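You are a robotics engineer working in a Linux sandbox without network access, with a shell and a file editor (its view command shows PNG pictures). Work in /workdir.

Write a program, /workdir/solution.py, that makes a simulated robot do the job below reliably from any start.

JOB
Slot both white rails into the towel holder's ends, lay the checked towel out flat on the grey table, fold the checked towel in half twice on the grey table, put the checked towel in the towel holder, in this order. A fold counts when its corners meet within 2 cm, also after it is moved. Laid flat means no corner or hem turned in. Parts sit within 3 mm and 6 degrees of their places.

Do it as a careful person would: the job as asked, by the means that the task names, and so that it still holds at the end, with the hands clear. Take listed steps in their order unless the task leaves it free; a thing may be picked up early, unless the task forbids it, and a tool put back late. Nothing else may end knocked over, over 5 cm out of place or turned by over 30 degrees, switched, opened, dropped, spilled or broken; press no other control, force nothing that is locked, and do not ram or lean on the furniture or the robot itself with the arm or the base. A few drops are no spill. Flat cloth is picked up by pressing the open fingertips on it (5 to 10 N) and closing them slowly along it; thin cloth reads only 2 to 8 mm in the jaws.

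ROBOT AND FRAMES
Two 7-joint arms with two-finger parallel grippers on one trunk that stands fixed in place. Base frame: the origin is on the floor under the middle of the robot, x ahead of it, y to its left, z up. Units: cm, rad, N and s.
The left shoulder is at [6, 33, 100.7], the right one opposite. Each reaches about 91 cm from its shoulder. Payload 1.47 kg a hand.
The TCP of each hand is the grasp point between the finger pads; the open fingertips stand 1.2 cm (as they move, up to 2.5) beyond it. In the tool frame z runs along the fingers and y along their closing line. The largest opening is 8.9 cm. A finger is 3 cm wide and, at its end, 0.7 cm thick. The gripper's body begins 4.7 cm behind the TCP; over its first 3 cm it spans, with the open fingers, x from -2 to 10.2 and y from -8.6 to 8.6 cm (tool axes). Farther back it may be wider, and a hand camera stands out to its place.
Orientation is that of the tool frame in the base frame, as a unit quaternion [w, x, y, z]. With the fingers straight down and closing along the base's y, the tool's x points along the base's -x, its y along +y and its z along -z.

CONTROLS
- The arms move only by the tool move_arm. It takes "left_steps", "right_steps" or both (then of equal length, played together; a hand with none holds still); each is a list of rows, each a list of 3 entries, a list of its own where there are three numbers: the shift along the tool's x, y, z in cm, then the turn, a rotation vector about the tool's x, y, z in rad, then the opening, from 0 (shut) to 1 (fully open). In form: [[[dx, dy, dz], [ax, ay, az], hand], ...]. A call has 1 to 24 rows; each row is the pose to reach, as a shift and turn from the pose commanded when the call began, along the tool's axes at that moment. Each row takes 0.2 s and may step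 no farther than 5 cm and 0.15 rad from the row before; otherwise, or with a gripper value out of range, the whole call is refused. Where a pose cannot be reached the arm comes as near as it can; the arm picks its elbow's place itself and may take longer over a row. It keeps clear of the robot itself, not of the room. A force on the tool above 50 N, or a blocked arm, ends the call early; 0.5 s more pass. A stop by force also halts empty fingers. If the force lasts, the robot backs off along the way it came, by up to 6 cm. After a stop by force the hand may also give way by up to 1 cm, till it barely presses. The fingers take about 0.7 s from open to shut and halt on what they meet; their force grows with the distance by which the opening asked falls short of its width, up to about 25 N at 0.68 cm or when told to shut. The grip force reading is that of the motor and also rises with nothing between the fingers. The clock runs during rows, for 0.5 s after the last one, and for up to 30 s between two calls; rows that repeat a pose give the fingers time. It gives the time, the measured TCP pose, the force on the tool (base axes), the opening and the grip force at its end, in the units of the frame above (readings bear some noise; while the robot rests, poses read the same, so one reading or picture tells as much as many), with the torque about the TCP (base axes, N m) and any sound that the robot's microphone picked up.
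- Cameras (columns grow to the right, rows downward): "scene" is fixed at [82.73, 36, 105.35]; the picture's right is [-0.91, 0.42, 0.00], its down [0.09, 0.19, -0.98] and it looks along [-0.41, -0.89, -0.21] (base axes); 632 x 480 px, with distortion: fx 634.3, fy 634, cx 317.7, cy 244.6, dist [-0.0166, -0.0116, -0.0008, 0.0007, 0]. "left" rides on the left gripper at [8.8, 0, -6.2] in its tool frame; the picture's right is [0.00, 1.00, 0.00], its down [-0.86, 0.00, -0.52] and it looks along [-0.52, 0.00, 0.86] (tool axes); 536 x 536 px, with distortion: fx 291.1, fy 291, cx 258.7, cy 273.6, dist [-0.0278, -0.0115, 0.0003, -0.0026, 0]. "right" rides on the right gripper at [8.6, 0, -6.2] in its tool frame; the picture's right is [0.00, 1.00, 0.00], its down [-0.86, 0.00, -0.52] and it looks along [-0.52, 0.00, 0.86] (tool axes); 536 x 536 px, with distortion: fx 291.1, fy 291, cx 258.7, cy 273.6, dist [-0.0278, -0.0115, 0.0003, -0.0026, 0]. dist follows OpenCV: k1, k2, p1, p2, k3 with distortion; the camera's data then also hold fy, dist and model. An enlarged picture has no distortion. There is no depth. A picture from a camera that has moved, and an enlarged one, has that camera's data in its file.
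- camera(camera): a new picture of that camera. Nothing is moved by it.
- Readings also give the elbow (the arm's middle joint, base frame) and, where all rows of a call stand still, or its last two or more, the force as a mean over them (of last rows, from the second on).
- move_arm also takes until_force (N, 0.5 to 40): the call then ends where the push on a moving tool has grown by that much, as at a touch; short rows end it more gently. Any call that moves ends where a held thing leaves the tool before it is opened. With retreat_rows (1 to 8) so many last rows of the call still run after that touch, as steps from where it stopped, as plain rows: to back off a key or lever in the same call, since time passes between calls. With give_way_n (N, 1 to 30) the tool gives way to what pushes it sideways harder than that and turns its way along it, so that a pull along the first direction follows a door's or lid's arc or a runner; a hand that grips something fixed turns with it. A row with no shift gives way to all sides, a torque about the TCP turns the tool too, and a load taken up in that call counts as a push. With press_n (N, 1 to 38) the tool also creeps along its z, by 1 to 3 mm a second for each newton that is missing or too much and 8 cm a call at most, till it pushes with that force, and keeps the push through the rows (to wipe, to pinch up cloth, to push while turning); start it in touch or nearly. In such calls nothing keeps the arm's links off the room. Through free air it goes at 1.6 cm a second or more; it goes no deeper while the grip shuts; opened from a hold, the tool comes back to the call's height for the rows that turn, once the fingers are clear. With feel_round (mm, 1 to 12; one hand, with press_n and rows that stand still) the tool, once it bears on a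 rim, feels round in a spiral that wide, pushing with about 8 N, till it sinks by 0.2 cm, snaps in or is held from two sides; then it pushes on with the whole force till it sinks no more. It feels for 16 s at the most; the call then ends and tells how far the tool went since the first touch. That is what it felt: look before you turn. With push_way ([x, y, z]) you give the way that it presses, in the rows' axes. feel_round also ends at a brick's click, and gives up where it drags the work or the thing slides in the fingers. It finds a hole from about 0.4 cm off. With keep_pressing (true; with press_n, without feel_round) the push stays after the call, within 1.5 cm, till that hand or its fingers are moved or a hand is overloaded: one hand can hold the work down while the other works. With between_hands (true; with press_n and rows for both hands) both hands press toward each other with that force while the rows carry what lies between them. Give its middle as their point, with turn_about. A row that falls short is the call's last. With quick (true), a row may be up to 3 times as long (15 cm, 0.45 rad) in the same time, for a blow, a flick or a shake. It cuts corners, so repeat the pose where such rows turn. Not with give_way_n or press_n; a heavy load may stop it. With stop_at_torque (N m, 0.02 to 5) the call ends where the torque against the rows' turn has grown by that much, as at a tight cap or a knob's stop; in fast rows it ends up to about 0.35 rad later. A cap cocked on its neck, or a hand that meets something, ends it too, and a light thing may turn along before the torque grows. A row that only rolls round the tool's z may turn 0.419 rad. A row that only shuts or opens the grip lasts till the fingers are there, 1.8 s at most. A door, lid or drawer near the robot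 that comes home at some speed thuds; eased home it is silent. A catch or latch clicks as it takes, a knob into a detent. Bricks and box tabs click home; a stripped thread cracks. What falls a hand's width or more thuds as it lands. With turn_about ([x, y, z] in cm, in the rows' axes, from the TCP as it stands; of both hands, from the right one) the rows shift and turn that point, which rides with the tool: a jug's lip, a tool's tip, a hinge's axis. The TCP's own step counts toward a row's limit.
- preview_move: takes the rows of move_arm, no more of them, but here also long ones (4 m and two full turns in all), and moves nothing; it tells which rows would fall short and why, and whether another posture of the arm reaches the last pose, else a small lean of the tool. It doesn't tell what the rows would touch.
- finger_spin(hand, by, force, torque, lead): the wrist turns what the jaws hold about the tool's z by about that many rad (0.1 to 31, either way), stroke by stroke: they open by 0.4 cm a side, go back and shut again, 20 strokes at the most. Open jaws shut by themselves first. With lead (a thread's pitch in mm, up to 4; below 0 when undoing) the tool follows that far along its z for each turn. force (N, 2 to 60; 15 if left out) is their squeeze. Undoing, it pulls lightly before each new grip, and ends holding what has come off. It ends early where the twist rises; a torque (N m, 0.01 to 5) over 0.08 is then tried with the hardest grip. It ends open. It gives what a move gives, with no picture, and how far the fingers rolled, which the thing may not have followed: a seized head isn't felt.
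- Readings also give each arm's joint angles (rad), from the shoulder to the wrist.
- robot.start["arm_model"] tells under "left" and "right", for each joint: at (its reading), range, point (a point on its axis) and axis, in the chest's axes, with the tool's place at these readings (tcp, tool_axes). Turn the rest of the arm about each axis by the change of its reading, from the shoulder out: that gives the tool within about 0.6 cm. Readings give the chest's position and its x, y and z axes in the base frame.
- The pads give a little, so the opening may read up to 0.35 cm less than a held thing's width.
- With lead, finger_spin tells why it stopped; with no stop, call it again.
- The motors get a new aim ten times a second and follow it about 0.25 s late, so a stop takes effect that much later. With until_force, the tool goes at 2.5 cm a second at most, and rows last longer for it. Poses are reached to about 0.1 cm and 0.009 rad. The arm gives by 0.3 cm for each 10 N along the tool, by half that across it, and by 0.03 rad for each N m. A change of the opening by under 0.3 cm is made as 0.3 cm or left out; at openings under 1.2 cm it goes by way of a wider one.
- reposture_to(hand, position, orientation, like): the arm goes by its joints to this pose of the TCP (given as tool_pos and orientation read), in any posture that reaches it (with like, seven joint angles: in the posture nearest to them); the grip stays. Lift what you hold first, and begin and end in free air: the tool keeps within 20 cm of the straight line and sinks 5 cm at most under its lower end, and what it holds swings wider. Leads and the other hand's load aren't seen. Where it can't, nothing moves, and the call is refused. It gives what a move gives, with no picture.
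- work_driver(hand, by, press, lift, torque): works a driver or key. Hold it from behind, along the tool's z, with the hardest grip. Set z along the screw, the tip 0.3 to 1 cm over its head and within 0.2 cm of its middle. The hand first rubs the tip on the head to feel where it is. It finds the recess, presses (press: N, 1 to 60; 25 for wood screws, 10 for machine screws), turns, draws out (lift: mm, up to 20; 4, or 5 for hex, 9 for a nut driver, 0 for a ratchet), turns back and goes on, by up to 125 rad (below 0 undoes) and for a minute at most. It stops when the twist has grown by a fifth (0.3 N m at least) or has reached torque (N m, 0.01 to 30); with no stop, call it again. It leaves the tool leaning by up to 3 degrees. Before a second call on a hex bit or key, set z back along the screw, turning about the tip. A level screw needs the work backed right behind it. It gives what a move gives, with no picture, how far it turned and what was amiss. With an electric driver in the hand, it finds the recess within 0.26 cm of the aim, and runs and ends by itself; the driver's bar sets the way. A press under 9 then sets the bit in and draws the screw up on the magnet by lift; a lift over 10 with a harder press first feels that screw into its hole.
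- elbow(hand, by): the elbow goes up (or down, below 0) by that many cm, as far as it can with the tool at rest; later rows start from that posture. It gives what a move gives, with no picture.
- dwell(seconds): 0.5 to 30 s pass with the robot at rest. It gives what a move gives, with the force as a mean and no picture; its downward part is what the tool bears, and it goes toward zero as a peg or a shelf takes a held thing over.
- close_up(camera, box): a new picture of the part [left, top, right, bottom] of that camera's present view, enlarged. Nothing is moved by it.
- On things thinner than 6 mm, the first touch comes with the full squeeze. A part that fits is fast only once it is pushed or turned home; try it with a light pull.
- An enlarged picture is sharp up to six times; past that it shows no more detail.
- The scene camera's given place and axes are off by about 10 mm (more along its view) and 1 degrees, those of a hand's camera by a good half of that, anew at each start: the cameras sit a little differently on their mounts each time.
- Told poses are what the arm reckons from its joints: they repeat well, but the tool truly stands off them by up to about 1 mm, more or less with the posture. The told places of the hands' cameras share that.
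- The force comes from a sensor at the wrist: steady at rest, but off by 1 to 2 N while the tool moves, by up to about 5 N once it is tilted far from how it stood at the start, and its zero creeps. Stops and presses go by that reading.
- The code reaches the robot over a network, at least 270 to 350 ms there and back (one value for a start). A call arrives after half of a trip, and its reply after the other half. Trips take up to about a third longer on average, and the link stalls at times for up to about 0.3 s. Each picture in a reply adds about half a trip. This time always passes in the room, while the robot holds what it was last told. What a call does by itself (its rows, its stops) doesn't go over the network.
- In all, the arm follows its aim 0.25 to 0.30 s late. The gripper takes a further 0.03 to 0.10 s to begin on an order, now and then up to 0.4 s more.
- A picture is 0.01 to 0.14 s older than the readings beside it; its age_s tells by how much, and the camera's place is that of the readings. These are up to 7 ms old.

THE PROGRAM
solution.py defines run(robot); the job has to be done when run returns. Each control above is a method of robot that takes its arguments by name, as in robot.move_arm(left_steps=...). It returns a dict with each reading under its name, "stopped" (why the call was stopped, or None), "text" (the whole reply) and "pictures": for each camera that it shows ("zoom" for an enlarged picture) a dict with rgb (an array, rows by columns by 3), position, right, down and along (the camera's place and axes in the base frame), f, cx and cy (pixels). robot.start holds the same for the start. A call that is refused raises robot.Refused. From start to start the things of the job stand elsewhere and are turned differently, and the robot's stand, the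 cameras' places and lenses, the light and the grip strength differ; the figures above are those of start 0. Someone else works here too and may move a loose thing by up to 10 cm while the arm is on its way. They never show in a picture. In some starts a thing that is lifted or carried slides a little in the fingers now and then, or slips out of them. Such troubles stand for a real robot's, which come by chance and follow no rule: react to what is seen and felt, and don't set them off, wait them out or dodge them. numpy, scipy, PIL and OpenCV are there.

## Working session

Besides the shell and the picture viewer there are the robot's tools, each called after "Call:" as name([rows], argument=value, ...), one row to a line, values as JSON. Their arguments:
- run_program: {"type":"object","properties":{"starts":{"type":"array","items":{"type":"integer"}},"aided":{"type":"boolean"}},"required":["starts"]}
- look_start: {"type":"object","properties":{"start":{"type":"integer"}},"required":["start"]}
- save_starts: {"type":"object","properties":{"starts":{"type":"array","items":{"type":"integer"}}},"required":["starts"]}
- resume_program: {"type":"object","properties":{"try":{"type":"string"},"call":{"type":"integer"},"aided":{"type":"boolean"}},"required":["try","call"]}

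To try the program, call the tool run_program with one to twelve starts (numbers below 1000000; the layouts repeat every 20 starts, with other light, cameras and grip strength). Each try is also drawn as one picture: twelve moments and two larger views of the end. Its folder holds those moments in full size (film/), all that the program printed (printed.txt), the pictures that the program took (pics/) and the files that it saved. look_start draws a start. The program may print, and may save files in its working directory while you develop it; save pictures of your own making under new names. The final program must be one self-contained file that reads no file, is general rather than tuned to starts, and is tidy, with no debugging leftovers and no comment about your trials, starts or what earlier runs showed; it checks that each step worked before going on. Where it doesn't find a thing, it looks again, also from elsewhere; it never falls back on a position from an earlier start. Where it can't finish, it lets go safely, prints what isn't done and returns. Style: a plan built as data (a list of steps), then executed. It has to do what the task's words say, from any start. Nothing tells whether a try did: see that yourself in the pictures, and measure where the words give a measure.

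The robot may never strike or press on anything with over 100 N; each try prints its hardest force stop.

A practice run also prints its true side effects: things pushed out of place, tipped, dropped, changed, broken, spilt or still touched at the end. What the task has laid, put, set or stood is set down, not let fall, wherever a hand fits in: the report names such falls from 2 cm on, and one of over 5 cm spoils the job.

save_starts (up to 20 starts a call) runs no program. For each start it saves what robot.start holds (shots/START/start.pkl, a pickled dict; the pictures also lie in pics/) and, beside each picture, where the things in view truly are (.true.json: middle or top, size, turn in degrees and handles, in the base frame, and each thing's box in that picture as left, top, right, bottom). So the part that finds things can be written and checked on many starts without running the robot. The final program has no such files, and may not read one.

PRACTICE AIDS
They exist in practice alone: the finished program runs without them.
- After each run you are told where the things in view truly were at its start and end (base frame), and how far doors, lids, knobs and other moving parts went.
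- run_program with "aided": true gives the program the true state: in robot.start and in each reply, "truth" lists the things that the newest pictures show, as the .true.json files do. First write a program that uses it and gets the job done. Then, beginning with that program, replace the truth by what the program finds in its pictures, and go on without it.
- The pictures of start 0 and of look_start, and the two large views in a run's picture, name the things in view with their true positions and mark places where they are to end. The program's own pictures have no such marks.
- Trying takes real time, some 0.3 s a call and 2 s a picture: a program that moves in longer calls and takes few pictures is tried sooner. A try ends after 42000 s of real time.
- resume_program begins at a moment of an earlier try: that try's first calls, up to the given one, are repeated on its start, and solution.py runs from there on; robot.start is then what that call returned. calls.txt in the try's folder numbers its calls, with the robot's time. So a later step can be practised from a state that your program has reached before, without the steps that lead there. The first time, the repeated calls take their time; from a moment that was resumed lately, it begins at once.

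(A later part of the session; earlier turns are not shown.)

```bash
cd /workdir && cat src/60_towel.py
```

```text
# ---------------------------------------------------------------- spreading the towel

SIDE = {"left": 1, "right": -1}
PRESS = 7.0
PINCH_GAP, PINCH_DEPTH, PINCH_INSET = 4.3, 4.1, 1.7
CORNER_DEPTH = {"left": 3.3, "right": PINCH_DEPTH}
HOVER_Z = TABLE_Z + 9
CORNER_DROP, HEM_DROP = 52.0, 47.0
CLOSEST_LOW, CLOSEST_HIGH, UPRIGHT_REACH = 22.0, 13.0, 70.5
EASY_TWIST, DRAG_HALF, BLUNT = 1.7, 14.0, 0.75
ONE_LAYER, ONE_FOLD, MANY_LAYERS = 0.09, 0.17, 0.65
CAMERAS_INWARD = {"left": PI / 2, "right": 3 * PI / 2}
Needs = collections.namedtuple("Needs", "turns zones spans")
LANE = Needs((-0.05, 0.55), (("anything", 5, (24, 24, 17, 17)), ("low things", 6, (24, 24, 17, 17)), ("tall things", 2, (9, 28, 19, 19))),
             ((SHOULDER["left"], (22, 12), 46, 74), (SHOULDER["right"], (22, -12), 46, 74)))


class TowelHands:
    """The ways in which the hands take cloth up and let it go. turns holds each hand's yaw against the way ahead."""

    def __init__(self, arms):
        self.arms = arms
        self.turns = dict.fromkeys(HANDS, PI)

    def pair(self, spot, half, height, lean=0.0, gap=0.0):
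        """Both hands side by side across a spot, their fingertips so high over the table.

        They lean ahead alike: by the given angle, or as far as the reach of either needs.
        """
        points, way = {hand: at_height(spot.at(0, SIDE[hand] * half), TABLE_Z + height) for hand in HANDS}, heading(spot.angle)
        needed = max(lean_to_reach(hand, points[hand] + [0, 0, 2.5], way=way) @ way for hand in HANDS)
        return {hand: fingertips_at(hand, points[hand], spot.angle + self.turns[hand], gap, max(lean, min(needed, 0.8)) * way)
                for hand in HANDS}

    def work_jaws(self, hands, gaps, rise=0.0, **options):
        """Takes the jaws through these openings; opening jaws keep their tips at one height."""
        start = {hand: (self.arms.pos(hand) + [0, 0, rise], self.arms.axes(hand)) for hand in hands}
        self.arms.play([{hand: (pos + axes[:, 2] * max(tip_length(gaps[0]) - tip_length(gap), 0), axes, gap)
                         for hand, (pos, axes) in start.items()} for gap in gaps], **options)

    def descend(self, leg, ground=TABLE_Z):
        """Lowers the hands to the cloth; they stop where they meet something."""
        if not self.arms.go(leg, step=1.2, until_force=8) and max(self.arms.fingertips(hand)[2] for hand in leg) > ground + 3:
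            self.raise_hands(leg)
            raise Missed("the fingers met something on their way to the towel")

    @staticmethod
    def over(places, z, gap):
        """The leg that has the fingertips at this height over their places, each a point and a yaw."""
        return {hand: fingertips_at(hand, at_height(point, z), yaw, gap) for hand, (point, yaw) in places.items()}

    def touch_down(self, places, gap, ground=TABLE_Z):
        self.arms.go(self.over(places, HOVER_Z, gap), rest=1)
        self.descend(self.over(places, TABLE_Z + 0.4, gap), ground)

    def pinch(self, places, gap, least=ONE_FOLD, most=math.inf, ground=TABLE_Z):
        """Presses the open fingertips on the cloth and closes them along it."""
        arms = self.arms
        self.touch_down(places, gap, ground)
        self.work_jaws(places, [gap, *np.linspace(gap, 1.4, 6), 0.0], press_n=PRESS)
        log("pinch", [(hand, arms.fingertips(hand), arms.width(hand), arms.force(hand)[2], arms.here(hand).lean) for hand in places])
        if any(excess(arms.width(hand), least, most) for hand in places):
            self.unpinch(places, gap, HOVER_Z)
            raise Missed("a pinch caught too little cloth or too much")
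        arms.holding |= set(places)

    def unpinch(self, hands, gap, z=HOVER_Z + 6):
        """Opens the jaws while they press, which draws the pinched ridge flat again, and lifts the hands."""
        self.arms.holding -= set(hands)
        self.work_jaws(hands, [0.0] * 3 + [*np.linspace(1.4, gap, 7), gap], press_n=PRESS)
        self.raise_hands(hands, z)

    def move(self, *legs, **options):
        """Moves with cloth in the jaws, and makes sure that it is still there."""
        whole_way = self.arms.go(*legs, **options)
        log("  moved", self.arms.readings["t"], [(hand, self.arms.fingertips(hand), self.arms.width(hand)) for hand in sorted(self.arms.holding)])
        if any(self.arms.width(hand) < 0.07 for hand in self.arms.holding):
            raise Slipped("the towel has left the jaws")
        return whole_way

    def release(self, hands):
        self.arms.holding -= set(hands)
        self.arms.go({hand: self.arms.shifted(hand, 0, PINCH_GAP) for hand in hands})
        self.raise_hands(hands)

    def raise_hands(self, hands, z=HOVER_Z + 6):
        arms = self.arms
        arms.go({hand: arms.shifted(hand, np.array([0, 0, max(0.0, z - arms.fingertips(hand)[2])])) for hand in hands})

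    def swing(self, stroke, rows=6):
        """Swings the hanging towel by this stroke and back, in so many rows, so that corners caught in its folds fall out."""
        start = {hand: (self.arms.pos(hand), self.arms.axes(hand)) for hand in self.arms.holding}
        self.arms.play([{hand: (pos + at_height(stroke * (1 - math.cos(phase)) / 2, 0), axes, 0.0) for hand, (pos, axes) in start.items()}
                        for phase in np.arange(1, 3 * rows + 1) * 2 * PI / rows], quick=True)
        self.arms.call("dwell", seconds=1.0)


class Spreader(TowelHands):
    """Finds the towel, opens it out and lays it flat. hems is the way along which its hems lie, as long as that is known."""

    def __init__(self, arms, eye):
        super().__init__(arms)
        self.eye = eye
        self.holder = self.table = self.lane = self.where = self.cloth = self.half = self.hems = None
        self.strung_out = self.hem_near = False

    def survey(self, holder):
        """Finds the towel and the free part of the table, and chooses the lane in which it is to lie."""
        middle = np.array([52.0, holder.centre[1] + 40])
        views = [self.eye.look(middle + [0, aside], 55) for aside in (-10, 14)]
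        self.holder, self.table = holder, Table(views, middle, holder)
        self.lane = next(self.table.spots(*LANE))
        self.where = self.lane.centre

    def follow(self, holder):
        """Surveys the table afresh if the holder has been moved."""
        if np.linalg.norm(holder.to_world(BOX_CORNERS * HOLDER_SIZE)[:, None] - self.holder.to_world(BOX_CORNERS * HOLDER_SIZE), axis=2).min(1).max() > 1.5:
            self.survey(holder)

    def observe(self, distance=46, z=CLOTH_Z):
        """The whole towel as seen from above; it is looked for all round where it was last."""
        self.arms.park(["left"])
        others = [self.lane.centre, self.holder.centre[:2], self.lane.at(-10, 25), self.lane.at(20), self.lane.at(-20)]
        for _ in range(8):
            try:
                view = self.eye.look(self.where, distance)
                cloth = Cloth(view, self.where, self.table.edge, z)
                dump("cloth", (view, self.where))
            except Trouble:
                if not others:
                    raise
                self.where, distance = others.pop(0), 55
                continue
            self.where = cloth.centre
            if not len(cloth.cut_at):
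                self.cloth = cloth
                log("cloth", cloth.centre, cloth.area, [round(c.flaw, 1) for c in cloth.corners()[:4]])
                return cloth
            self.where, distance = 0.8 * cloth.centre + 0.2 * cloth.cut_at.mean(0), min(distance + 5, 58)
        raise Trouble("the towel could not be brought into view")

    def glance(self, point, height):
        """The towel near a point, seen from the right while the left hand holds it."""
        self.arms.go({"right": fingertips_at("right", at_height(point + [0, -2], TABLE_Z + height), PI / 2, FULL_GAP)}, rest=1)
        view = self.eye.snap()
        dump("cloth", (view, point))
        truth()
        return Cloth(view, point, self.table.edge)

    def corner_grips(self, hand, corner, extra):
        """The ways to pinch a corner, each a cost, a point, a yaw and the turn that then points the cloth at the other hand.

        The jaws close along an edge, as the weave runs.
        """
        lane, lead, other = self.lane, corner.inward, self.arms.here(HANDS[hand == "left"])
        if hand == "right":
            lead = max([lead, *corner.edges], key=lambda way: way @ (self.arms.fingertips("left")[:2] - corner.tip))
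        for (along, across), half_turns in itertools.product((corner.edges, corner.edges[::-1]), (0, 1)):
            point = corner.tip + (CORNER_DEPTH[hand] + extra / 2) * along + (PINCH_INSET + extra) * across
            yaw = nearest_turn(angle_of(along) - PI / 2 + half_turns * PI, easy_yaw(hand, point), 2 * PI)
            aim = fingertips_at(hand, at_height(point, TABLE_Z), yaw, PINCH_GAP)
            tight = 1 - self.table.room(Spot(point, yaw).border(10.5, 4, 7.5, 7.5), "tall things").min()
            far = stretch(hand, aim.pos, orientation(yaw, aim.lean)) - WRIST_RANGE
            crowded = 12 - math.dist(point - LENS[0] * heading(yaw), other.pos[:2] - LENS[0] * heading(other.yaw))
            easy = easy_yaw(hand, lane.at(-8, SIDE[hand] * 14))
            wanted = nearest_turn(yaw + lane.angle - SIDE[hand] * PI / 2 - angle_of(lead), easy if hand == "left" else yaw, 2 * PI)
            held = np.clip(wanted, easy - EASY_TWIST, easy + EASY_TWIST)
            yield (0.15 * (yaw - easy_yaw(hand, point))**2 + 12 * abs(aim.lean @ along) +
                   1.5 * aim.lean @ aim.lean + max(tight, 0) + max(far, 0) + max(crowded, 0) / 3 + max(2 - self.table.room(point), 0) +
                   abs(wanted - held) + 0.3 * abs(along @ lead)), point, yaw, held - lane.angle

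    def pinch_corner(self, hand, find_corners, complaint):
        """Pinches the handiest corner that is found, and gives it. After a miss it looks again, tries another way and asks less of the grip."""
        tried = []
        for extra, least, most in ((0.0, ONE_FOLD, MANY_LAYERS), (0.0, ONE_LAYER, MANY_LAYERS), (1.2, ONE_LAYER, math.inf)):
            ways = [(2 * corner.flaw + cost + sum(4 * math.cos(yaw - old_yaw)**2 + 1 for old, old_yaw in tried if math.dist(old, point) < 7),
                     corner, point, yaw, turn)
                    for corner in find_corners() for cost, point, yaw, turn in self.corner_grips(hand, corner, extra)]
            if not ways:
                raise Trouble(complaint)
            cost, corner, point, yaw, self.turns[hand] = min(ways, key=lambda way: way[0])
            log("grip", hand, cost, point, yaw, self.turns[hand])
            with contextlib.suppress(Missed, OutOfReach):
                self.pinch({hand: (point, yaw)}, PINCH_GAP, least, most)
                return corner
            self.raise_hands([hand])
            tried.append((point, yaw))
        raise Trouble("the towel's corner cannot be pinched")

    def tips(self, hand, point, height):
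        return {hand: fingertips_at(hand, at_height(point, TABLE_Z + height), self.lane.angle + self.turns[hand], 0.0)}

    def abreast(self, ahead, half, height):
        return self.pair(self.lane.moved(ahead), half, height)

    def distances(self, spot, half):
        """How far the hands would be from their shoulders, on either side of a spot."""
        return [np.linalg.norm(spot.at(0, SIDE[hand] * half) - SHOULDER[hand][:2]) for hand in HANDS]

    def nearest(self, ahead, half, least):
        """The place along the lane, no nearer than ahead, that keeps both hands so far from their shoulders."""
        while min(self.distances(self.lane.moved(ahead), half)) < least:
            ahead += 1
        return ahead

    def fetch(self, cloth):
        """Brings a towel that has fallen in or by the holder back to the lane."""
        arms = self.arms
        points, depth = cloth.chart.points[cloth.mask], ndimage.distance_transform_edt(cloth.mask)[cloth.mask]
        to_rim = abs((abs(self.holder.to_local(at_height(points, TABLE_Z))[:, :2]) - HOLDER_SIZE[:2] / 2).max(1))
        point = points[np.argmax(np.minimum(depth * cloth.chart.cell, 4) + np.minimum(to_rim, 8))]
        self.pinch({"right": (point, closing_yaw("right", point, heading(self.holder.angle)))}, 6.0, ground=RIM_Z)
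        self.turns["right"] = PI
        self.move({"right": arms.shifted("right", np.array([0, 0, 45]))}, self.tips("right", self.lane.at(-5, -5), 48), step=3)
        self.put_down()

    def heap_corners(self):
        """The corners of the towel as it lies. If it has been strung out, the end that hung lowest is a true one."""
        cloth = self.observe()
        if (abs(self.holder.to_local(at_height(cloth.centre, TABLE_Z))[:2]) < HOLDER_SIZE[:2] / 2 + 6).all():
            self.fetch(cloth)
            cloth = self.observe()
        self.arms.park(["right"])
        corners, tail = cloth.corners(), cloth.tip_toward(-heading(self.lane.angle))
        return corners + [replace(tail, flaw=min(tail.flaw, 0.4) if self.strung_out else 9.0)]

    def take_corner(self):
        """Takes a corner with the left hand, and notes whether its hem will hang on the robot's side of the diagonal."""
        edges = self.pinch_corner("left", self.heap_corners, "no corner of the towel is in sight").edges
        self.hem_near = self.hems is not None and abs(edges[0] @ self.hems) > abs(edges[1] @ self.hems)
        log("hem near", self.hem_near, self.hems)
        self.strung_out, self.hems = False, None

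    def swing_by_corner(self, hand):
        middle = self.lane.at(-6)
        stroke = 24 * SIDE[hand] * left_of(outward(hand, middle))
        self.move({hand: self.arms.shifted(hand, np.array([0, 0, 12]))}, self.tips(hand, middle - stroke / 2, CORNER_DROP + 5), step=3, rest=1)
        self.swing(stroke)

    def take_diagonal(self):
        """Hangs the towel from the left hand, brushes its lowest corner along the table and takes that with the right."""
        line = Spot(self.lane.at(-9, -3), self.lane.angle + 1.1).moved(26)
        self.swing_by_corner("left")
        self.move(self.tips("left", line.at(-39), CORNER_DROP + 4), step=2.5, rest=3)
        self.move(self.tips("left", line.at(-37), CORNER_DROP), self.tips("left", line.at(-21), CORNER_DROP - 6),
                  self.tips("left", line.centre, 28), step=2.5)

        def tail():
            corner = self.glance(line.at(-28), 22).tip_toward(-heading(line.angle))
            log("tail", corner.tip, corner.flaw, np.linalg.norm(corner.tip - line.centre))
            return [corner] if math.dist(corner.tip, line.centre) > 22 else []

        self.pinch_corner("right", tail, "the towel does not hang from a corner")

    def tauten(self, spot):
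        """Draws the hands apart till the cloth between them pulls; gives half of a span that is just short of that."""
        self.move({"right": self.arms.shifted("right", np.array([0, 0, 8]))}, self.pair(spot, 11.3, 32), step=3)
        self.move(self.pair(spot, 26, 32), step=0.5, until_force=4)
        span = np.linalg.norm(self.arms.fingertips("left") - self.arms.fingertips("right"))
        log("taut", span, self.arms.force("left"), self.arms.force("right"))
        return span / 2 - 0.5

    def lay_flaps(self, spot):
        """Lays the two corners that hang between the hands on the table, the one that ends the left hand's hem on top.

        Then it frees the right hand.
        """
        line, way = spot.moved(0, self.half - 24.5), -1 if self.hem_near else 1
        self.move(self.pair(line.moved(8), self.half, 37), step=2.5, rest=1)
        truth('scene')
        self.swing(-9 * heading(line.angle), 4)
        self.move(self.pair(line.moved(16 * way), self.half, 33), step=2, rest=2)
        truth('scene')
        self.move(*[self.pair(line.moved(ahead * way), self.half, height) for ahead, height in ((-5, 22), (-16, 11))], step=2.5)
        with contextlib.suppress(OutOfReach):
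            self.move({**self.tips("left", spot.at(-15 * way, 24), 12 - way), **self.tips("right", spot.at(-17 * way, -11), 2)}, step=2.5)
        self.release(["right"])

    def take_hem(self):
        """Stretches the diagonal, and then trades the right hand's corner for the one next to the left hand's."""
        spot = self.lane.moved(self.nearest(-21, 11, CLOSEST_LOW) + 17)

        def next_corner():
            corners = self.glance(spot.at(-2 if self.hem_near else 2, 3), 30).corners()
            log("flaps", [(np.round(spot.locate(c.tip), 1), c.flaw) for c in corners[:5]])
            return [corner for corner in corners if corner.flaw < 4 and math.dist(corner.tip, spot.at(0, 9)) < 9]

        self.half = self.tauten(spot.moved(-2))
        if self.half > TOWEL_WIDTH / 2:
            self.lay_flaps(spot)
            self.pinch_corner("right", next_corner, "no corner lies next to the held one")
            self.half = self.tauten(spot.moved(-2))
        if excess(self.half, TOWEL_WIDTH / 2 - 6.5, TOWEL_WIDTH / 2):
            raise Trouble("the corners in hand do not end one hem")

    def hang(self):
        """Lifts the towel clear by both hands and swings it out."""
        self.move(self.abreast(self.nearest(-24, self.half, CLOSEST_LOW) + 14, self.half, HEM_DROP + 2), step=3, rest=1)
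        self.swing(-14 * heading(self.lane.angle))

    def lay_back(self):
        """Lays the towel down toward the robot, so that its free hem lies open; the rest piles up at the lane's near end."""
        half, lane = self.half, self.lane
        self.hang()
        start = self.farthest(half, 73)
        run = min(start - 20 - self.nearest(-26, half, CLOSEST_LOW), 36)
        path = [(start - 20, 38), (start - 20 - run, 38 - run), (start - 20 - run + min(36 - run, 6), 2)]
        self.move(self.abreast(start, half, HEM_DROP), step=2.5, rest=3)
        truth('scene')
        self.move(*[self.abreast(ahead, half, height) for ahead, height in path], step=2.5)
        self.release(HANDS)
        self.where, self.hems = lane.at(start - 17 - run / 2), left_of(heading(lane.angle))

    def drag(self, spot, half, distance):
        """Presses the closed fingertips on the cloth beside a spot, and draws it so far ahead."""
        def over(ahead, height, wider=0):
            return self.pair(spot.moved(ahead), half + wider, height)

        self.turns = dict(CAMERAS_INWARD)
        self.arms.go(over(-5, 20, 3), over(0, 7), rest=1)
        self.descend(over(0, 0.4))
        self.arms.go(*[over(ahead, 0.1) for ahead in [0, 0, *np.linspace(0, distance, min(8 + round(abs(distance)), 22))]], press_n=PRESS)
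        log("dragged", [(hand, self.arms.fingertips(hand), self.arms.force(hand), self.arms.here(hand).lean) for hand in HANDS])
        self.raise_hands(HANDS)
        self.where = self.where + distance * heading(spot.angle)

    def farthest(self, half, reach):
        """The last place along the lane that keeps both hands within this reach of their shoulders."""
        return max(ahead for ahead in range(-20, 27) if max(self.distances(self.lane.moved(ahead), half)) < reach)

    def lay_away(self, aside):
        """Lays the towel down away from the robot, and undoes the pinches by opening the jaws while they press.

        aside is how far the middle between the hands lies to the left of the towel's.
        """
        def at(ahead, height, lean=0.0):
            return self.pair(self.lane.moved(ahead, aside), self.half, height, lean)

        start = self.nearest(-33, self.half, CLOSEST_HIGH)
        end = min(self.farthest(self.half, UPRIGHT_REACH - 2), max(start + 47, 15))
        self.move(at(start, 45), step=2, rest=3)
        self.move(at(start + 2, 42), at(start + 14, 36.5), at(end - 1, 3.2, 0.6), step=2.5)
        self.move(at(end - 1.6, 0.6, 0.6), at(end, 0.5, 0.45), at(end, 0.4), step=0.8)
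        truth('scene')
        self.unpinch(HANDS, PINCH_GAP + 0.5)
        self.where = self.lane.at(end - 19)

    def inset(self, cloth, hem, hand):
        """How far from the towel's side a hand pinches the hem: farther in if that corner is turned in or lies by something."""
        corner = hem.moved(0, SIDE[hand] * TOWEL_WIDTH / 2)
        for inset in PINCH_INSET + np.array([0, 2.7, 4.7])[int(cloth.gap_to(corner.centre) > 1.2):]:
            if self.table.room(corner.moved(-PINCH_DEPTH, -SIDE[hand] * inset).border(4, 4, 1.5, 1.5), "low things").min() > 0.9:
                break
        return inset

    def take_far_hem(self):
        """Lifts the towel by its far hem; gives how far the middle between the hands lies to the left of the hem's.

        A hem beyond the upright hands' reach is drawn nearer first.
        """
        for _ in range(4):
            hem = self.cloth.hem_toward(heading(self.lane.angle))
            if hem is None:
                raise Trouble("the towel's far hem does not lie open")
            insets = {hand: self.inset(self.cloth, hem, hand) for hand in HANDS}
            aside = (insets["right"] - insets["left"]) / 2
            spot, half = hem.moved(-PINCH_DEPTH, aside), (TOWEL_WIDTH - sum(insets.values())) / 2
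            self.half, self.turns = half - 0.2, dict(CAMERAS_INWARD)
            beyond = max(self.distances(spot, half)) - UPRIGHT_REACH
            log("relay", hem.centre, hem.angle, insets, beyond)
            if beyond > 0:
                self.drag(hem.moved(-15), DRAG_HALF - 1.5, -1.1 * beyond - 3)
            else:
                self.arms.go(self.pair(spot.moved(-5), half + 2, 20, gap=PINCH_GAP))
                with contextlib.suppress(Missed):
                    self.pinch({hand: (spot.at(0, SIDE[hand] * half), spot.angle + self.turns[hand]) for hand in HANDS}, PINCH_GAP)
                    self.move(self.pair(spot.moved(-5), self.half, 12), step=3)
                    return aside
            self.observe()
        raise Trouble("the towel's far hem cannot be pinched")

    def relay(self):
        """Takes the towel by its far hem and lays it out."""
        aside = self.take_far_hem()
        self.hang()
        self.lay_away(aside)

    def turn_over(self):
        """Lays the towel down on its other face, so that what was tucked under comes to lie on top."""
        log("turn over")
        self.take_far_hem()
        self.lay_back()

    def far_hem(self):
        """The middle of the laid towel's far hem, facing outward, and how far a part of that hem lags behind."""
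        cloth = self.cloth
        right, left = sorted(sorted(cloth.quadrangle()[0], key=lambda corner: self.lane.locate(corner)[0])[2:],
                             key=lambda corner: self.lane.locate(corner)[1])
        hem = Spot((left + right) / 2, angle_of(left - right) - PI / 2)
        right, *between, left = (cloth.outline[np.argsort(np.linalg.norm(cloth.outline - hem.at(0, aside), axis=1))[:20]].mean(0)
                                 for aside in np.linspace(-DRAG_HALF, DRAG_HALF, 9))
        hem = Spot((left + right) / 2, angle_of(left - right) - PI / 2)
        if math.cos(hem.angle - self.lane.angle) < 0.9:
            raise Missed("the towel lies askew")
        log("far hem", hem.centre, hem.angle, np.linalg.norm(left - right), [hem.locate(point)[0] for point in between])
        return hem, -min(hem.locate(point)[0] for point in between)

    def smooth(self):
        """Draws the towel straight, and to the middle of the lane, by the very edge of its far hem."""
        hem = self.far_hem()[0]
        slack = TOWEL_LENGTH - side_lengths(self.cloth.quadrangle()[0])[::2].min()
        short = TOWEL_LENGTH / 2 - self.lane.locate(hem.centre)[0]
        log("smooth", slack, short)
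        self.drag(hem.moved(-0.8), DRAG_HALF, np.clip(max(short, slack + 2), 3, 16))

    def uncurl(self):
        """If a part of the far hem stands up, draws the towel back, so that it falls over outward."""
        hem, lag = self.far_hem()
        if lag > 0.55:
            self.drag(hem.moved(-15), DRAG_HALF - 1.5, -4.5)
        else:
            self.smooth()

    def flick(self, spot):
        """Passes a fingertip outward closely over a corner, so that a tip that is turned in on top is laid over."""
        def cost(hand, yaw):
            room = self.table.room(Spot(spot.centre, yaw).border(10.5, 4, 7.5, 7.5), "tall things").min()
            return (excess(math.dist(spot.centre, SHOULDER[hand][:2]), 30, UPRIGHT_REACH - 5) + max(1 - room, 0) +
                    abs(nearest_turn(yaw - easy_yaw(hand, spot.centre), 0, 2 * PI)))

        hand, yaw = min(itertools.product(HANDS, (spot.angle + PI / 2, spot.angle - PI / 2)), key=lambda way: cost(*way))

        def over(ahead, height):
            return {hand: fingertips_at(hand, at_height(spot.at(ahead), TABLE_Z + height), yaw, 0.0)}

        self.arms.park([HANDS[hand == "left"]])
        self.arms.go(over(-5, 15), over(-5, 5))
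        self.descend(over(-5, 0.45))
        log("flick", hand, spot.centre, self.arms.fingertips(hand), self.arms.here(hand).lean)
        log(peek(at_height(spot.centre, 75), 30, 'flick'))
        self.arms.go(over(-0.4, 0.45), step=0.6, until_force=5)
        self.descend(over(-0.4, 0.05))

    def turn_out_corners(self):
        corners = self.cloth.quadrangle()[0]
        for corner, before, after in zip(corners, np.roll(corners, 1, 0), np.roll(corners, -1, 0)):
            if BLUNT - 0.1 < self.cloth.gap_to(corner) < 3:
                with contextlib.suppress(OutOfReach):
                    self.flick(Spot(corner, angle_of(unit(corner - before) + unit(corner - after))))
                self.raise_hands(HANDS)

    def is_flat(self):
        corners, stray = self.observe().quadrangle()
        truth()
        log("flat?", side_lengths(corners), stray, [self.cloth.gap_to(corner) for corner in corners], corners.ravel())
        return stray < BLUNT and (abs(side_lengths(corners) - [TOWEL_LENGTH + 0.15, TOWEL_WIDTH] * 2) < [0.65, 0.9] * 2).all()

    def lay_flat(self):
        """Lays the towel down and smooths it, again and again, till it is seen to be flat."""
        remedies = ([self.relay, self.uncurl, self.smooth, self.turn_out_corners, self.turn_over] * 3)[:-1]
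        while not self.is_flat():
            if not remedies:
                raise Trouble("the towel does not come to lie flat")
            with contextlib.suppress(Missed):
                remedies.pop(0)()

    def string_out(self, hand):
        """Lays the towel that hangs from this hand along the lane, so that its lowest end lies open."""
        start = self.nearest(-27, 0, CLOSEST_LOW)
        end = max(ahead for ahead in range(-20, 21) if np.linalg.norm(self.lane.at(ahead) - SHOULDER[hand][:2]) < 82)
        self.swing_by_corner(hand)
        self.move(self.tips(hand, self.lane.at(start), CORNER_DROP + 4), step=2.5, rest=3)
        self.move(*[self.tips(hand, self.lane.at(ahead), height)
                    for ahead, height in ((start + 2, CORNER_DROP), (start + 18, CORNER_DROP - 7), (end, 2.5))], step=2.5)
        self.strung_out = True

    def put_down(self):
        """Frees the hands. If one still holds the towel, it first strings it out in the lane."""
        arms = self.arms
        keepers = [hand for hand in HANDS if hand in arms.holding and arms.width(hand) > 0.07][:1]
        arms.holding = set(keepers)
        others = [hand for hand in HANDS if hand not in keepers]
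        self.release(others)
        arms.park(others)
        self.where, self.turns = self.lane.centre, dict.fromkeys(HANDS, PI)
        for hand in keepers:
            with contextlib.suppress(Slipped, OutOfReach):
                self.string_out(hand)
            self.release([hand])
        arms.park(keepers)
```

```bash
cd /workdir && cat src/50_cloth.py src/90_plan.py
```

```text
# ---------------------------------------------------------------- seeing the towel and the free table

TOWEL_LENGTH, TOWEL_WIDTH = 47.2, 33.2
CLOTH_Z = TABLE_Z + 0.2
OUTLINE_STEP = 0.15
TRUE_CORNER = 1.5


def is_yellow(tones):
    return (tones[..., 1] > 0.38) & (tones[..., 1] > 1.9 * tones[..., 0])


def fit_line(points):
    """A point on the line through the points, its direction from the first to the last, and their scatter."""
    middle = points.mean(0)
    _, spread, ways = np.linalg.svd(points - middle, full_matrices=False)
    return middle, ways[0] * math.copysign(1.0, ways[0] @ (points[-1] - points[0])), spread[1] / math.sqrt(len(points))


def crossing(one, other):
    """Where two lines, each a point and a direction, meet."""
    return one[0] + one[1] * ((other[0] - one[0]) @ left_of(other[1])) / (one[1] @ left_of(other[1]) + 1e-9)


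def side_lengths(corners):
    return np.linalg.norm(corners - np.roll(corners, -1, 0), axis=1)


@dataclass
class Corner:
    """A pointed place of the towel's outline; its edges lead anticlockwise and clockwise from the tip.

    The lower the flaw, the more it looks like a true corner that lies flat.
    """
    tip: np.ndarray
    edges: np.ndarray
    flaw: float

    @property
    def inward(self):
        return unit(self.edges.sum(0))


class Cloth:
    """The towel as one picture shows it, taken to lie at height z. Short of x = brink, the ground is the floor."""

    def __init__(self, view, near, brink, z=CLOTH_Z):
        self.chart = chart = Chart(near, 42, 0.14)
        self.tones, seen = chart.draw(view, z)
        self.yellow = is_yellow(self.tones) & seen
        warmth = ndimage.gaussian_filter(self.tones[..., 0] + self.tones[..., 1], 0.7)
        light, share = (ndimage.gaussian_filter(layer, 7) for layer in (self.tones[..., 2] * self.yellow, 1.0 * self.yellow))
        striped = ((warmth > 0.13) & (self.tones[..., 0] < 0.18) & ((self.tones[..., 2] + 0.25) * share > light) &
                   chart.grown(self.yellow, 1.2) & seen & (chart.points[..., 0] > brink + 1))
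        mask = (striped | self.yellow) & (warmth > cv2.dilate(warmth, chart.disc(0.3)) / 2)
        patches = chart.patches(chart.tidy(mask, 0.55, 0.15), 25)
        if not patches:
            raise Trouble("the towel is not in sight")
        self.mask = ndimage.binary_fill_holes(patches[0])
        self.area = self.mask.sum() * chart.cell**2
        self.centre = chart.points[self.mask].mean(0)
        self.unseen = chart.grown(~seen, 0.8)
        self.cut_at = chart.points[self.mask & self.unseen]
        self.outline = self._trace()

    def _trace(self):
        """Evenly spaced points round the towel, anticlockwise."""
        contour = max(cv2.findContours(self.mask.astype(np.uint8), cv2.RETR_EXTERNAL, cv2.CHAIN_APPROX_NONE)[0], key=len)
        points = ndimage.gaussian_filter1d(self.chart.place(contour[:, 0]), 1.2, axis=0, mode="wrap")
        if cv2.contourArea(points.astype(np.float32), oriented=True) < 0:
            points = points[::-1]
        run = np.concatenate([[0], np.cumsum(np.linalg.norm(np.diff(points, axis=0), axis=1))])
        return np.stack([np.interp(np.arange(0, run[-1], OUTLINE_STEP), run, column) for column in points.T], axis=1)

    def at(self, layer, points):
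        column, row = np.moveaxis(np.clip(self.chart.pixel(points).round().astype(int), 0, self.chart.size - 1), -1, 0)
        return layer[row, column]

    def corners(self):
        """The pointed places of the outline, the most corner-like first."""
        span = round(2.5 / OUTLINE_STEP)
        before, after = self.outline - np.roll(self.outline, span, 0), np.roll(self.outline, -span, 0) - self.outline
        turns = np.arctan2(before[:, 0] * after[:, 1] - before[:, 1] * after[:, 0], (before * after).sum(1))
        peaks = np.flatnonzero((turns > 0.7) & (turns == ndimage.maximum_filter1d(turns, 2 * span, mode="wrap")))
        return sorted((self._corner(k) for k in peaks if not self.at(self.unseen, self.outline[k])),
                      key=lambda corner: corner.flaw)

    def _corner(self, index):
        """A true corner is square and sharp, and holds one plain, evenly lit check with a stripe on each side."""
        steps = np.arange(round(0.7 / OUTLINE_STEP), round(5.5 / OUTLINE_STEP))
        lines = [fit_line(self.outline.take(index + side * steps, axis=0, mode="wrap")) for side in (1, -1)]
        edges, tip = np.array([line[1] for line in lines]), self.outline[index]
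        bluntness = np.linalg.norm(crossing(*lines) - tip)
        if bluntness < 1.2:
            tip = crossing(*lines)
        grid = tip + np.moveaxis(np.meshgrid(*[np.arange(1.2, 6.7, 0.2)] * 2, indexing="ij"), 0, -1) @ edges
        yellow, light = self.at(self.yellow, grid), self.at(self.tones[..., 2], grid)
        flaws = [abs(edges[0] @ edges[1]) / 0.4, max(line[2] for line in lines) / 0.3, bluntness / 1.5,
                 (1 - yellow[:12, :12].mean()) / 0.2, light[:12, :12].std() / 0.15,
                 yellow[12:, :12].mean(1).min(), yellow[:12, 12:].mean(0).min()]
        return Corner(tip, edges, float(np.linalg.norm(flaws)))

    def tip_toward(self, way):
        """The most corner-like place at the end of the towel that reaches farthest this way."""
        tip = self.outline[np.argmax(self.outline @ way)]
        for corner in self.corners():
            if (tip - corner.tip) @ way < (6 if corner.flaw < TRUE_CORNER else 1.5):
                return corner
        around = self.chart.points[self.mask]
        inward = angle_of(around[np.linalg.norm(around - tip, axis=1) < 6].mean(0) - tip)
        return Corner(tip, np.array([heading(inward - PI / 4), heading(inward + PI / 4)]), 3.0)

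    def side_line(self, start, way, length):
        """The line that fits the outline beside a stretch from start along way, and how far the outline covers that."""
        offsets = self.outline - start
        along = offsets @ way
        near = np.flatnonzero((along > 1) & (along < length) & (abs(offsets @ left_of(way)) < 0.7 + 0.12 * along))
        if len(near) < 10:
            return (start, way, math.inf), 0.0
        return fit_line(self.outline[near[np.argsort(along[near])]]), len(near) * OUTLINE_STEP

    def hem_toward(self, way):
        """The middle of a hem that lies open this way, facing outward, or None. One of its corners may be turned in."""
        for corner, side in itertools.product(self.corners(), (1, -1)):
            along = corner.edges[0 if side > 0 else 1]
            if corner.flaw > TRUE_CORNER or side * left_of(along) @ way > -0.75:
                continue
            (point, along, scatter), covered = self.side_line(corner.tip, along, TOWEL_WIDTH - 6)
            outward = -side * left_of(along)
            start = point + along * ((corner.tip - point) @ along)
            band = self.outline[abs((self.outline - start) @ outward + 4) < 4] - start
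            width = (band @ along).max()
            log("hem?", corner.tip, corner.flaw, scatter, covered, width)
            if scatter < 0.75 and covered > TOWEL_WIDTH - 12 and -2.6 < width - TOWEL_WIDTH < 1.5:
                return Spot(start + along * TOWEL_WIDTH / 2, angle_of(outward))
        return None

    def notch(self, corner, ways):
        """How far apart the two sides end that lead from a corner along these ways: layers that do not meet leave a notch."""
        ends = []
        for way in ways:
            point, along, _ = self.side_line(corner + 2.5 * way, way, 7.5)[0]
            ends.append(self.outline[np.argmin(self.outline @ along + 100 * (abs((self.outline - point) @ left_of(along)) > 0.3))])
        return math.dist(*ends)

    def gap_to(self, point):
        return np.linalg.norm(self.outline - point, axis=1).min()

    def quadrangle(self):
        """The corners of the four-sided figure that fits the outline, anticlockwise from the start of a long side.

        Also gives how far the outline strays from that figure.
        """
        corners = rectangle(*self.chart.box_round(self.mask))
        for _ in range(3):
            lines = []
            for start, end in zip(corners, np.roll(corners, -1, 0)):
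                along = (self.outline - start) @ unit(end - start)
                aside = abs((self.outline - start) @ left_of(unit(end - start)))
                near = (along > 1.5) & (along < np.linalg.norm(end - start) - 1.5) & (aside < 4)
                if near.sum() < 10:
                    return corners, math.inf
                lines.append(fit_line(self.outline[near]))
            corners = np.array([crossing(lines[k - 1], lines[k]) for k in range(4)])
        border = np.concatenate([np.linspace(start, end, 40) for start, end in zip(corners, np.roll(corners, -1, 0))])
        gaps = np.linalg.norm(border[:, None] - self.outline, axis=2)
        return corners, max(gaps.min(1).max(), gaps.min(0).max() - 0.3)


@dataclass
class Spot:
    """A place on the table with a direction that counts as ahead."""
    centre: np.ndarray
    angle: float

    def at(self, ahead, left=0.0):
        return self.centre + ahead * heading(self.angle) + left * left_of(heading(self.angle))

    def moved(self, ahead, left=0.0):
        return Spot(self.at(ahead, left), self.angle)

    def locate(self, point):
        """How far ahead and to the left a point lies."""
        offset = np.asarray(point)[:2] - self.centre
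        return offset @ heading(self.angle), offset @ left_of(heading(self.angle))

    def border(self, behind, ahead, right, left):
        corners = [self.at(-behind, -right), self.at(ahead, -right), self.at(ahead, left), self.at(-behind, left)]
        return np.concatenate([np.linspace(corners[k - 1], corners[k], 24) for k in range(4)])


class Table:
    """Where the table top is free, as far as it has been seen."""

    def __init__(self, views, near, holder):
        self.chart = chart = Chart(near, 52, 0.5)
        seen_at_all, taken = np.zeros((2, chart.size, chart.size), bool)
        edges = []
        for view in views:
            tones, seen = chart.draw(view)
            towel = chart.grown(chart.tidy(is_yellow(tones) & seen, 1.0, 0.5), 2.0)
            taken |= seen & ~towel & (np.linalg.norm(tones[..., :2], axis=-1) > 0.17)
            seen_at_all |= seen
            edges += self._edges(tones, seen & ~towel, near)
        if not edges:
            raise Trouble("the table's edge is not in sight")
        self.edge = max(edges)
        taken = chart.tidy(taken, 1.0, 1.0) | ~seen_at_all
        box = chart.fill(rectangle(holder.centre, holder.angle, *HOLDER_SIZE[:2]))
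        brink = chart.points[..., 0] < self.edge
        tall = taken & seen_at_all & ~chart.grown(box, 6) & ~chart.grown(brink, 2)
        self._to = {"anything": self._distances(taken | box | brink), "low things": self._distances(tall | box),
                    "tall things": self._distances(tall)}

    def _edges(self, tones, seen, near):
        """The x of every long, sharp step between the robot and the given place; the last is the table's edge."""
        steps = np.linalg.norm(tones[3:] - tones[:-3], axis=-1)
        steps = ndimage.maximum_filter1d(steps, 3, axis=0)
        usable = seen[3:] & seen[:-3] & (abs(self.chart.points[3:, :, 1] - near[1]) < 22)
        return [x for x, row, use in zip(self.chart.points[:, 0, 0], steps, usable)
                if x < near[0] - 10 and use.sum() > 50 and np.percentile(row[use], 35) > 0.12]

    def _distances(self, taken):
        return self.chart.cell * (ndimage.distance_transform_edt(~taken) - ndimage.distance_transform_edt(taken))

    def room(self, points, to="anything"):
        """How far the points are from things on the table; "anything" takes in the table's edge."""
        column, row = np.moveaxis(np.clip(self.chart.pixel(points).round().astype(int), 0, self.chart.size - 1), -1, 0)
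        return self._to[to][row, column]

    def spots(self, turns, zones, spans):
        """Places for a piece of work, the best first, each well apart from the ones before.

        turns is the range of their direction, against the mean direction of the two arms. Each zone names what
        to keep clear of, by how much, and how far the work extends behind, ahead, to the right and to the left.
        Each span names a point of the robot, a point ahead and to the left of the spot, and a range of distances.
        """
        centres = self.chart.points[::2, ::2].reshape(-1, 2)
        centres = centres[self.room(centres) > 8]
        natural = np.mean([np.arctan2(*(centres - SHOULDER[hand][:2]).T[::-1]) for hand in HANDS], axis=0)
        angles, costs = np.radians(np.arange(-60, 61, 4)), []
        for angle in angles:
            spot = Spot(np.zeros(2), angle)
            cost = 150 * excess(angle - natural, *turns)**2 + 3 * (angle - natural - np.mean(turns))**2
            for to, wanted, extent in zones:
                cost += 40 * np.maximum(1 - self.room(centres[:, None] + spot.border(*extent), to).min(1) / wanted, 0)**2
            for anchor, point, least, most in spans:
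                cost += excess(np.linalg.norm(centres + spot.at(*point) - anchor[:2], axis=1), least, most)**2 / 6
            costs.append(cost)
        costs = np.array(costs)
        for _ in range(12):
            k, j = np.unravel_index(costs.argmin(), costs.shape)
            log("spot", centres[j], math.degrees(angles[k]), float(costs[k, j]), [float(self.room(Spot(centres[j], angles[k]).border(*extent), to).min()) for to, _, extent in zones], np.array([np.linalg.norm(Spot(centres[j], angles[k]).at(*point) - anchor[:2]) for anchor, point, _, _ in spans]).round())
            yield Spot(centres[j], angles[k])
            costs[np.hypot(30 * (angles[:, None] - angles[k]), np.linalg.norm(centres - centres[j], axis=1)) < 4] = np.inf


# ---------------------------------------------------------------- the plan

PATIENCE = 2400.0


@dataclass
class Step:
    """act raises Trouble unless it has worked. The hands are then freed, and the work goes back to a named step.

    Where back_to names several, they take turns from one failure to the next.
    """
    name: str
    act: Callable
    free_hands: Callable
    back_to: list
    tries: int = 8


def clear_away(arms):
    """Opens both hands and takes them away from the work."""
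    arms.holding.clear()
    arms.go({hand: arms.shifted(hand, 0, FULL_GAP) for hand in HANDS})
    arms.park()


def make_plan(arms):
    eye = Eye(arms)
    work, spreader = HolderWork(arms, eye), Spreader(arms, eye)
    folder = Folder(arms, spreader)
    stower = Stower(arms, folder, work)
    clear, put_down = partial(clear_away, arms), spreader.put_down
    log(keep(arms, eye, work, spreader, folder, stower))
    aside, rails, survey = "take the hands aside", "find the rails", "find room on the table"
    hang, flat, stowed = "take the towel by a corner", "lay the towel flat", "see that it lies folded in the holder"
    half, quarter = "see that the first fold meets", "see that the second fold meets"
    return [
        Step(aside, arms.park, clear, [aside]),
        Step("calibrate the camera", work.calibrate, clear, [aside]),
        Step(rails, work.inspect, clear, [rails]),
        Step("slot the first rail", partial(work.fill, 1), clear, [rails]),
        Step("slot the second rail", partial(work.fill, 2), clear, [rails]),
        Step(survey, lambda: spreader.survey(work.holder), clear, [survey]),
        Step(hang, spreader.take_corner, put_down, [hang]),
        Step("take the opposite corner", spreader.take_diagonal, put_down, [hang], 12),
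        Step("take it by a hem", spreader.take_hem, put_down, [hang], 12),
        Step("lay it down by that hem", spreader.lay_back, put_down, [hang]),
        Step(flat, spreader.lay_flat, put_down, [hang]),
        Step("pinch its middle", folder.pinch_single, put_down, [flat]),
        Step("fold it in half", partial(folder.fold, FIRST_FOLD), put_down, [hang]),
        Step(half, partial(folder.check, HALF), clear, [flat]),
        Step("pinch its new middle", folder.pinch_double, put_down, [half, flat], 12),
        Step("fold it in half again", partial(folder.fold, SECOND_FOLD), put_down, [hang]),
        Step("look at the holder again", stower.confirm_holder, clear, [rails]),
        Step(quarter, partial(folder.check, QUARTER), clear, [hang]),
        Step("slide the folded towel up to the holder", stower.line_up, clear, [quarter]),
        Step("gather its closed edge", stower.scoop, clear, [quarter]),
        Step("draw it into the holder", stower.tow, put_down, [quarter]),
        Step(stowed, stower.check, clear, [hang]),
        Step("take the hands clear", clear, clear, [stowed]),
    ]


def execute(plan, arms):
    """Works through the plan; gives the steps that are left undone."""
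    names, failures, index = [step.name for step in plan], collections.Counter(), 0
    while index < len(plan):
        step = plan[index]
        try:
            log(begin(step))
            step.act()
            index += 1
        except Trouble as trouble:
            print(f"Could not {step.name}: {trouble}.")
            log("TROUBLE", repr(trouble))
            with contextlib.suppress(Trouble):
                step.free_hands()
            index = names.index(step.back_to[failures[step.name] % len(step.back_to)])
            failures[step.name] += 1
            if failures[step.name] == step.tries or arms.readings["t"] > PATIENCE:
                break
    return plan[index:]


def run(robot):
    arms = Arms(robot)
    undone = execute(make_plan(arms), arms)
    if undone:
        with contextlib.suppress(Trouble):
            clear_away(arms)
        print("Not done: " + "; ".join(step.name for step in undone) + ".")
    else:
        print("The rails are slotted, and the folded towel is in the holder.")
```

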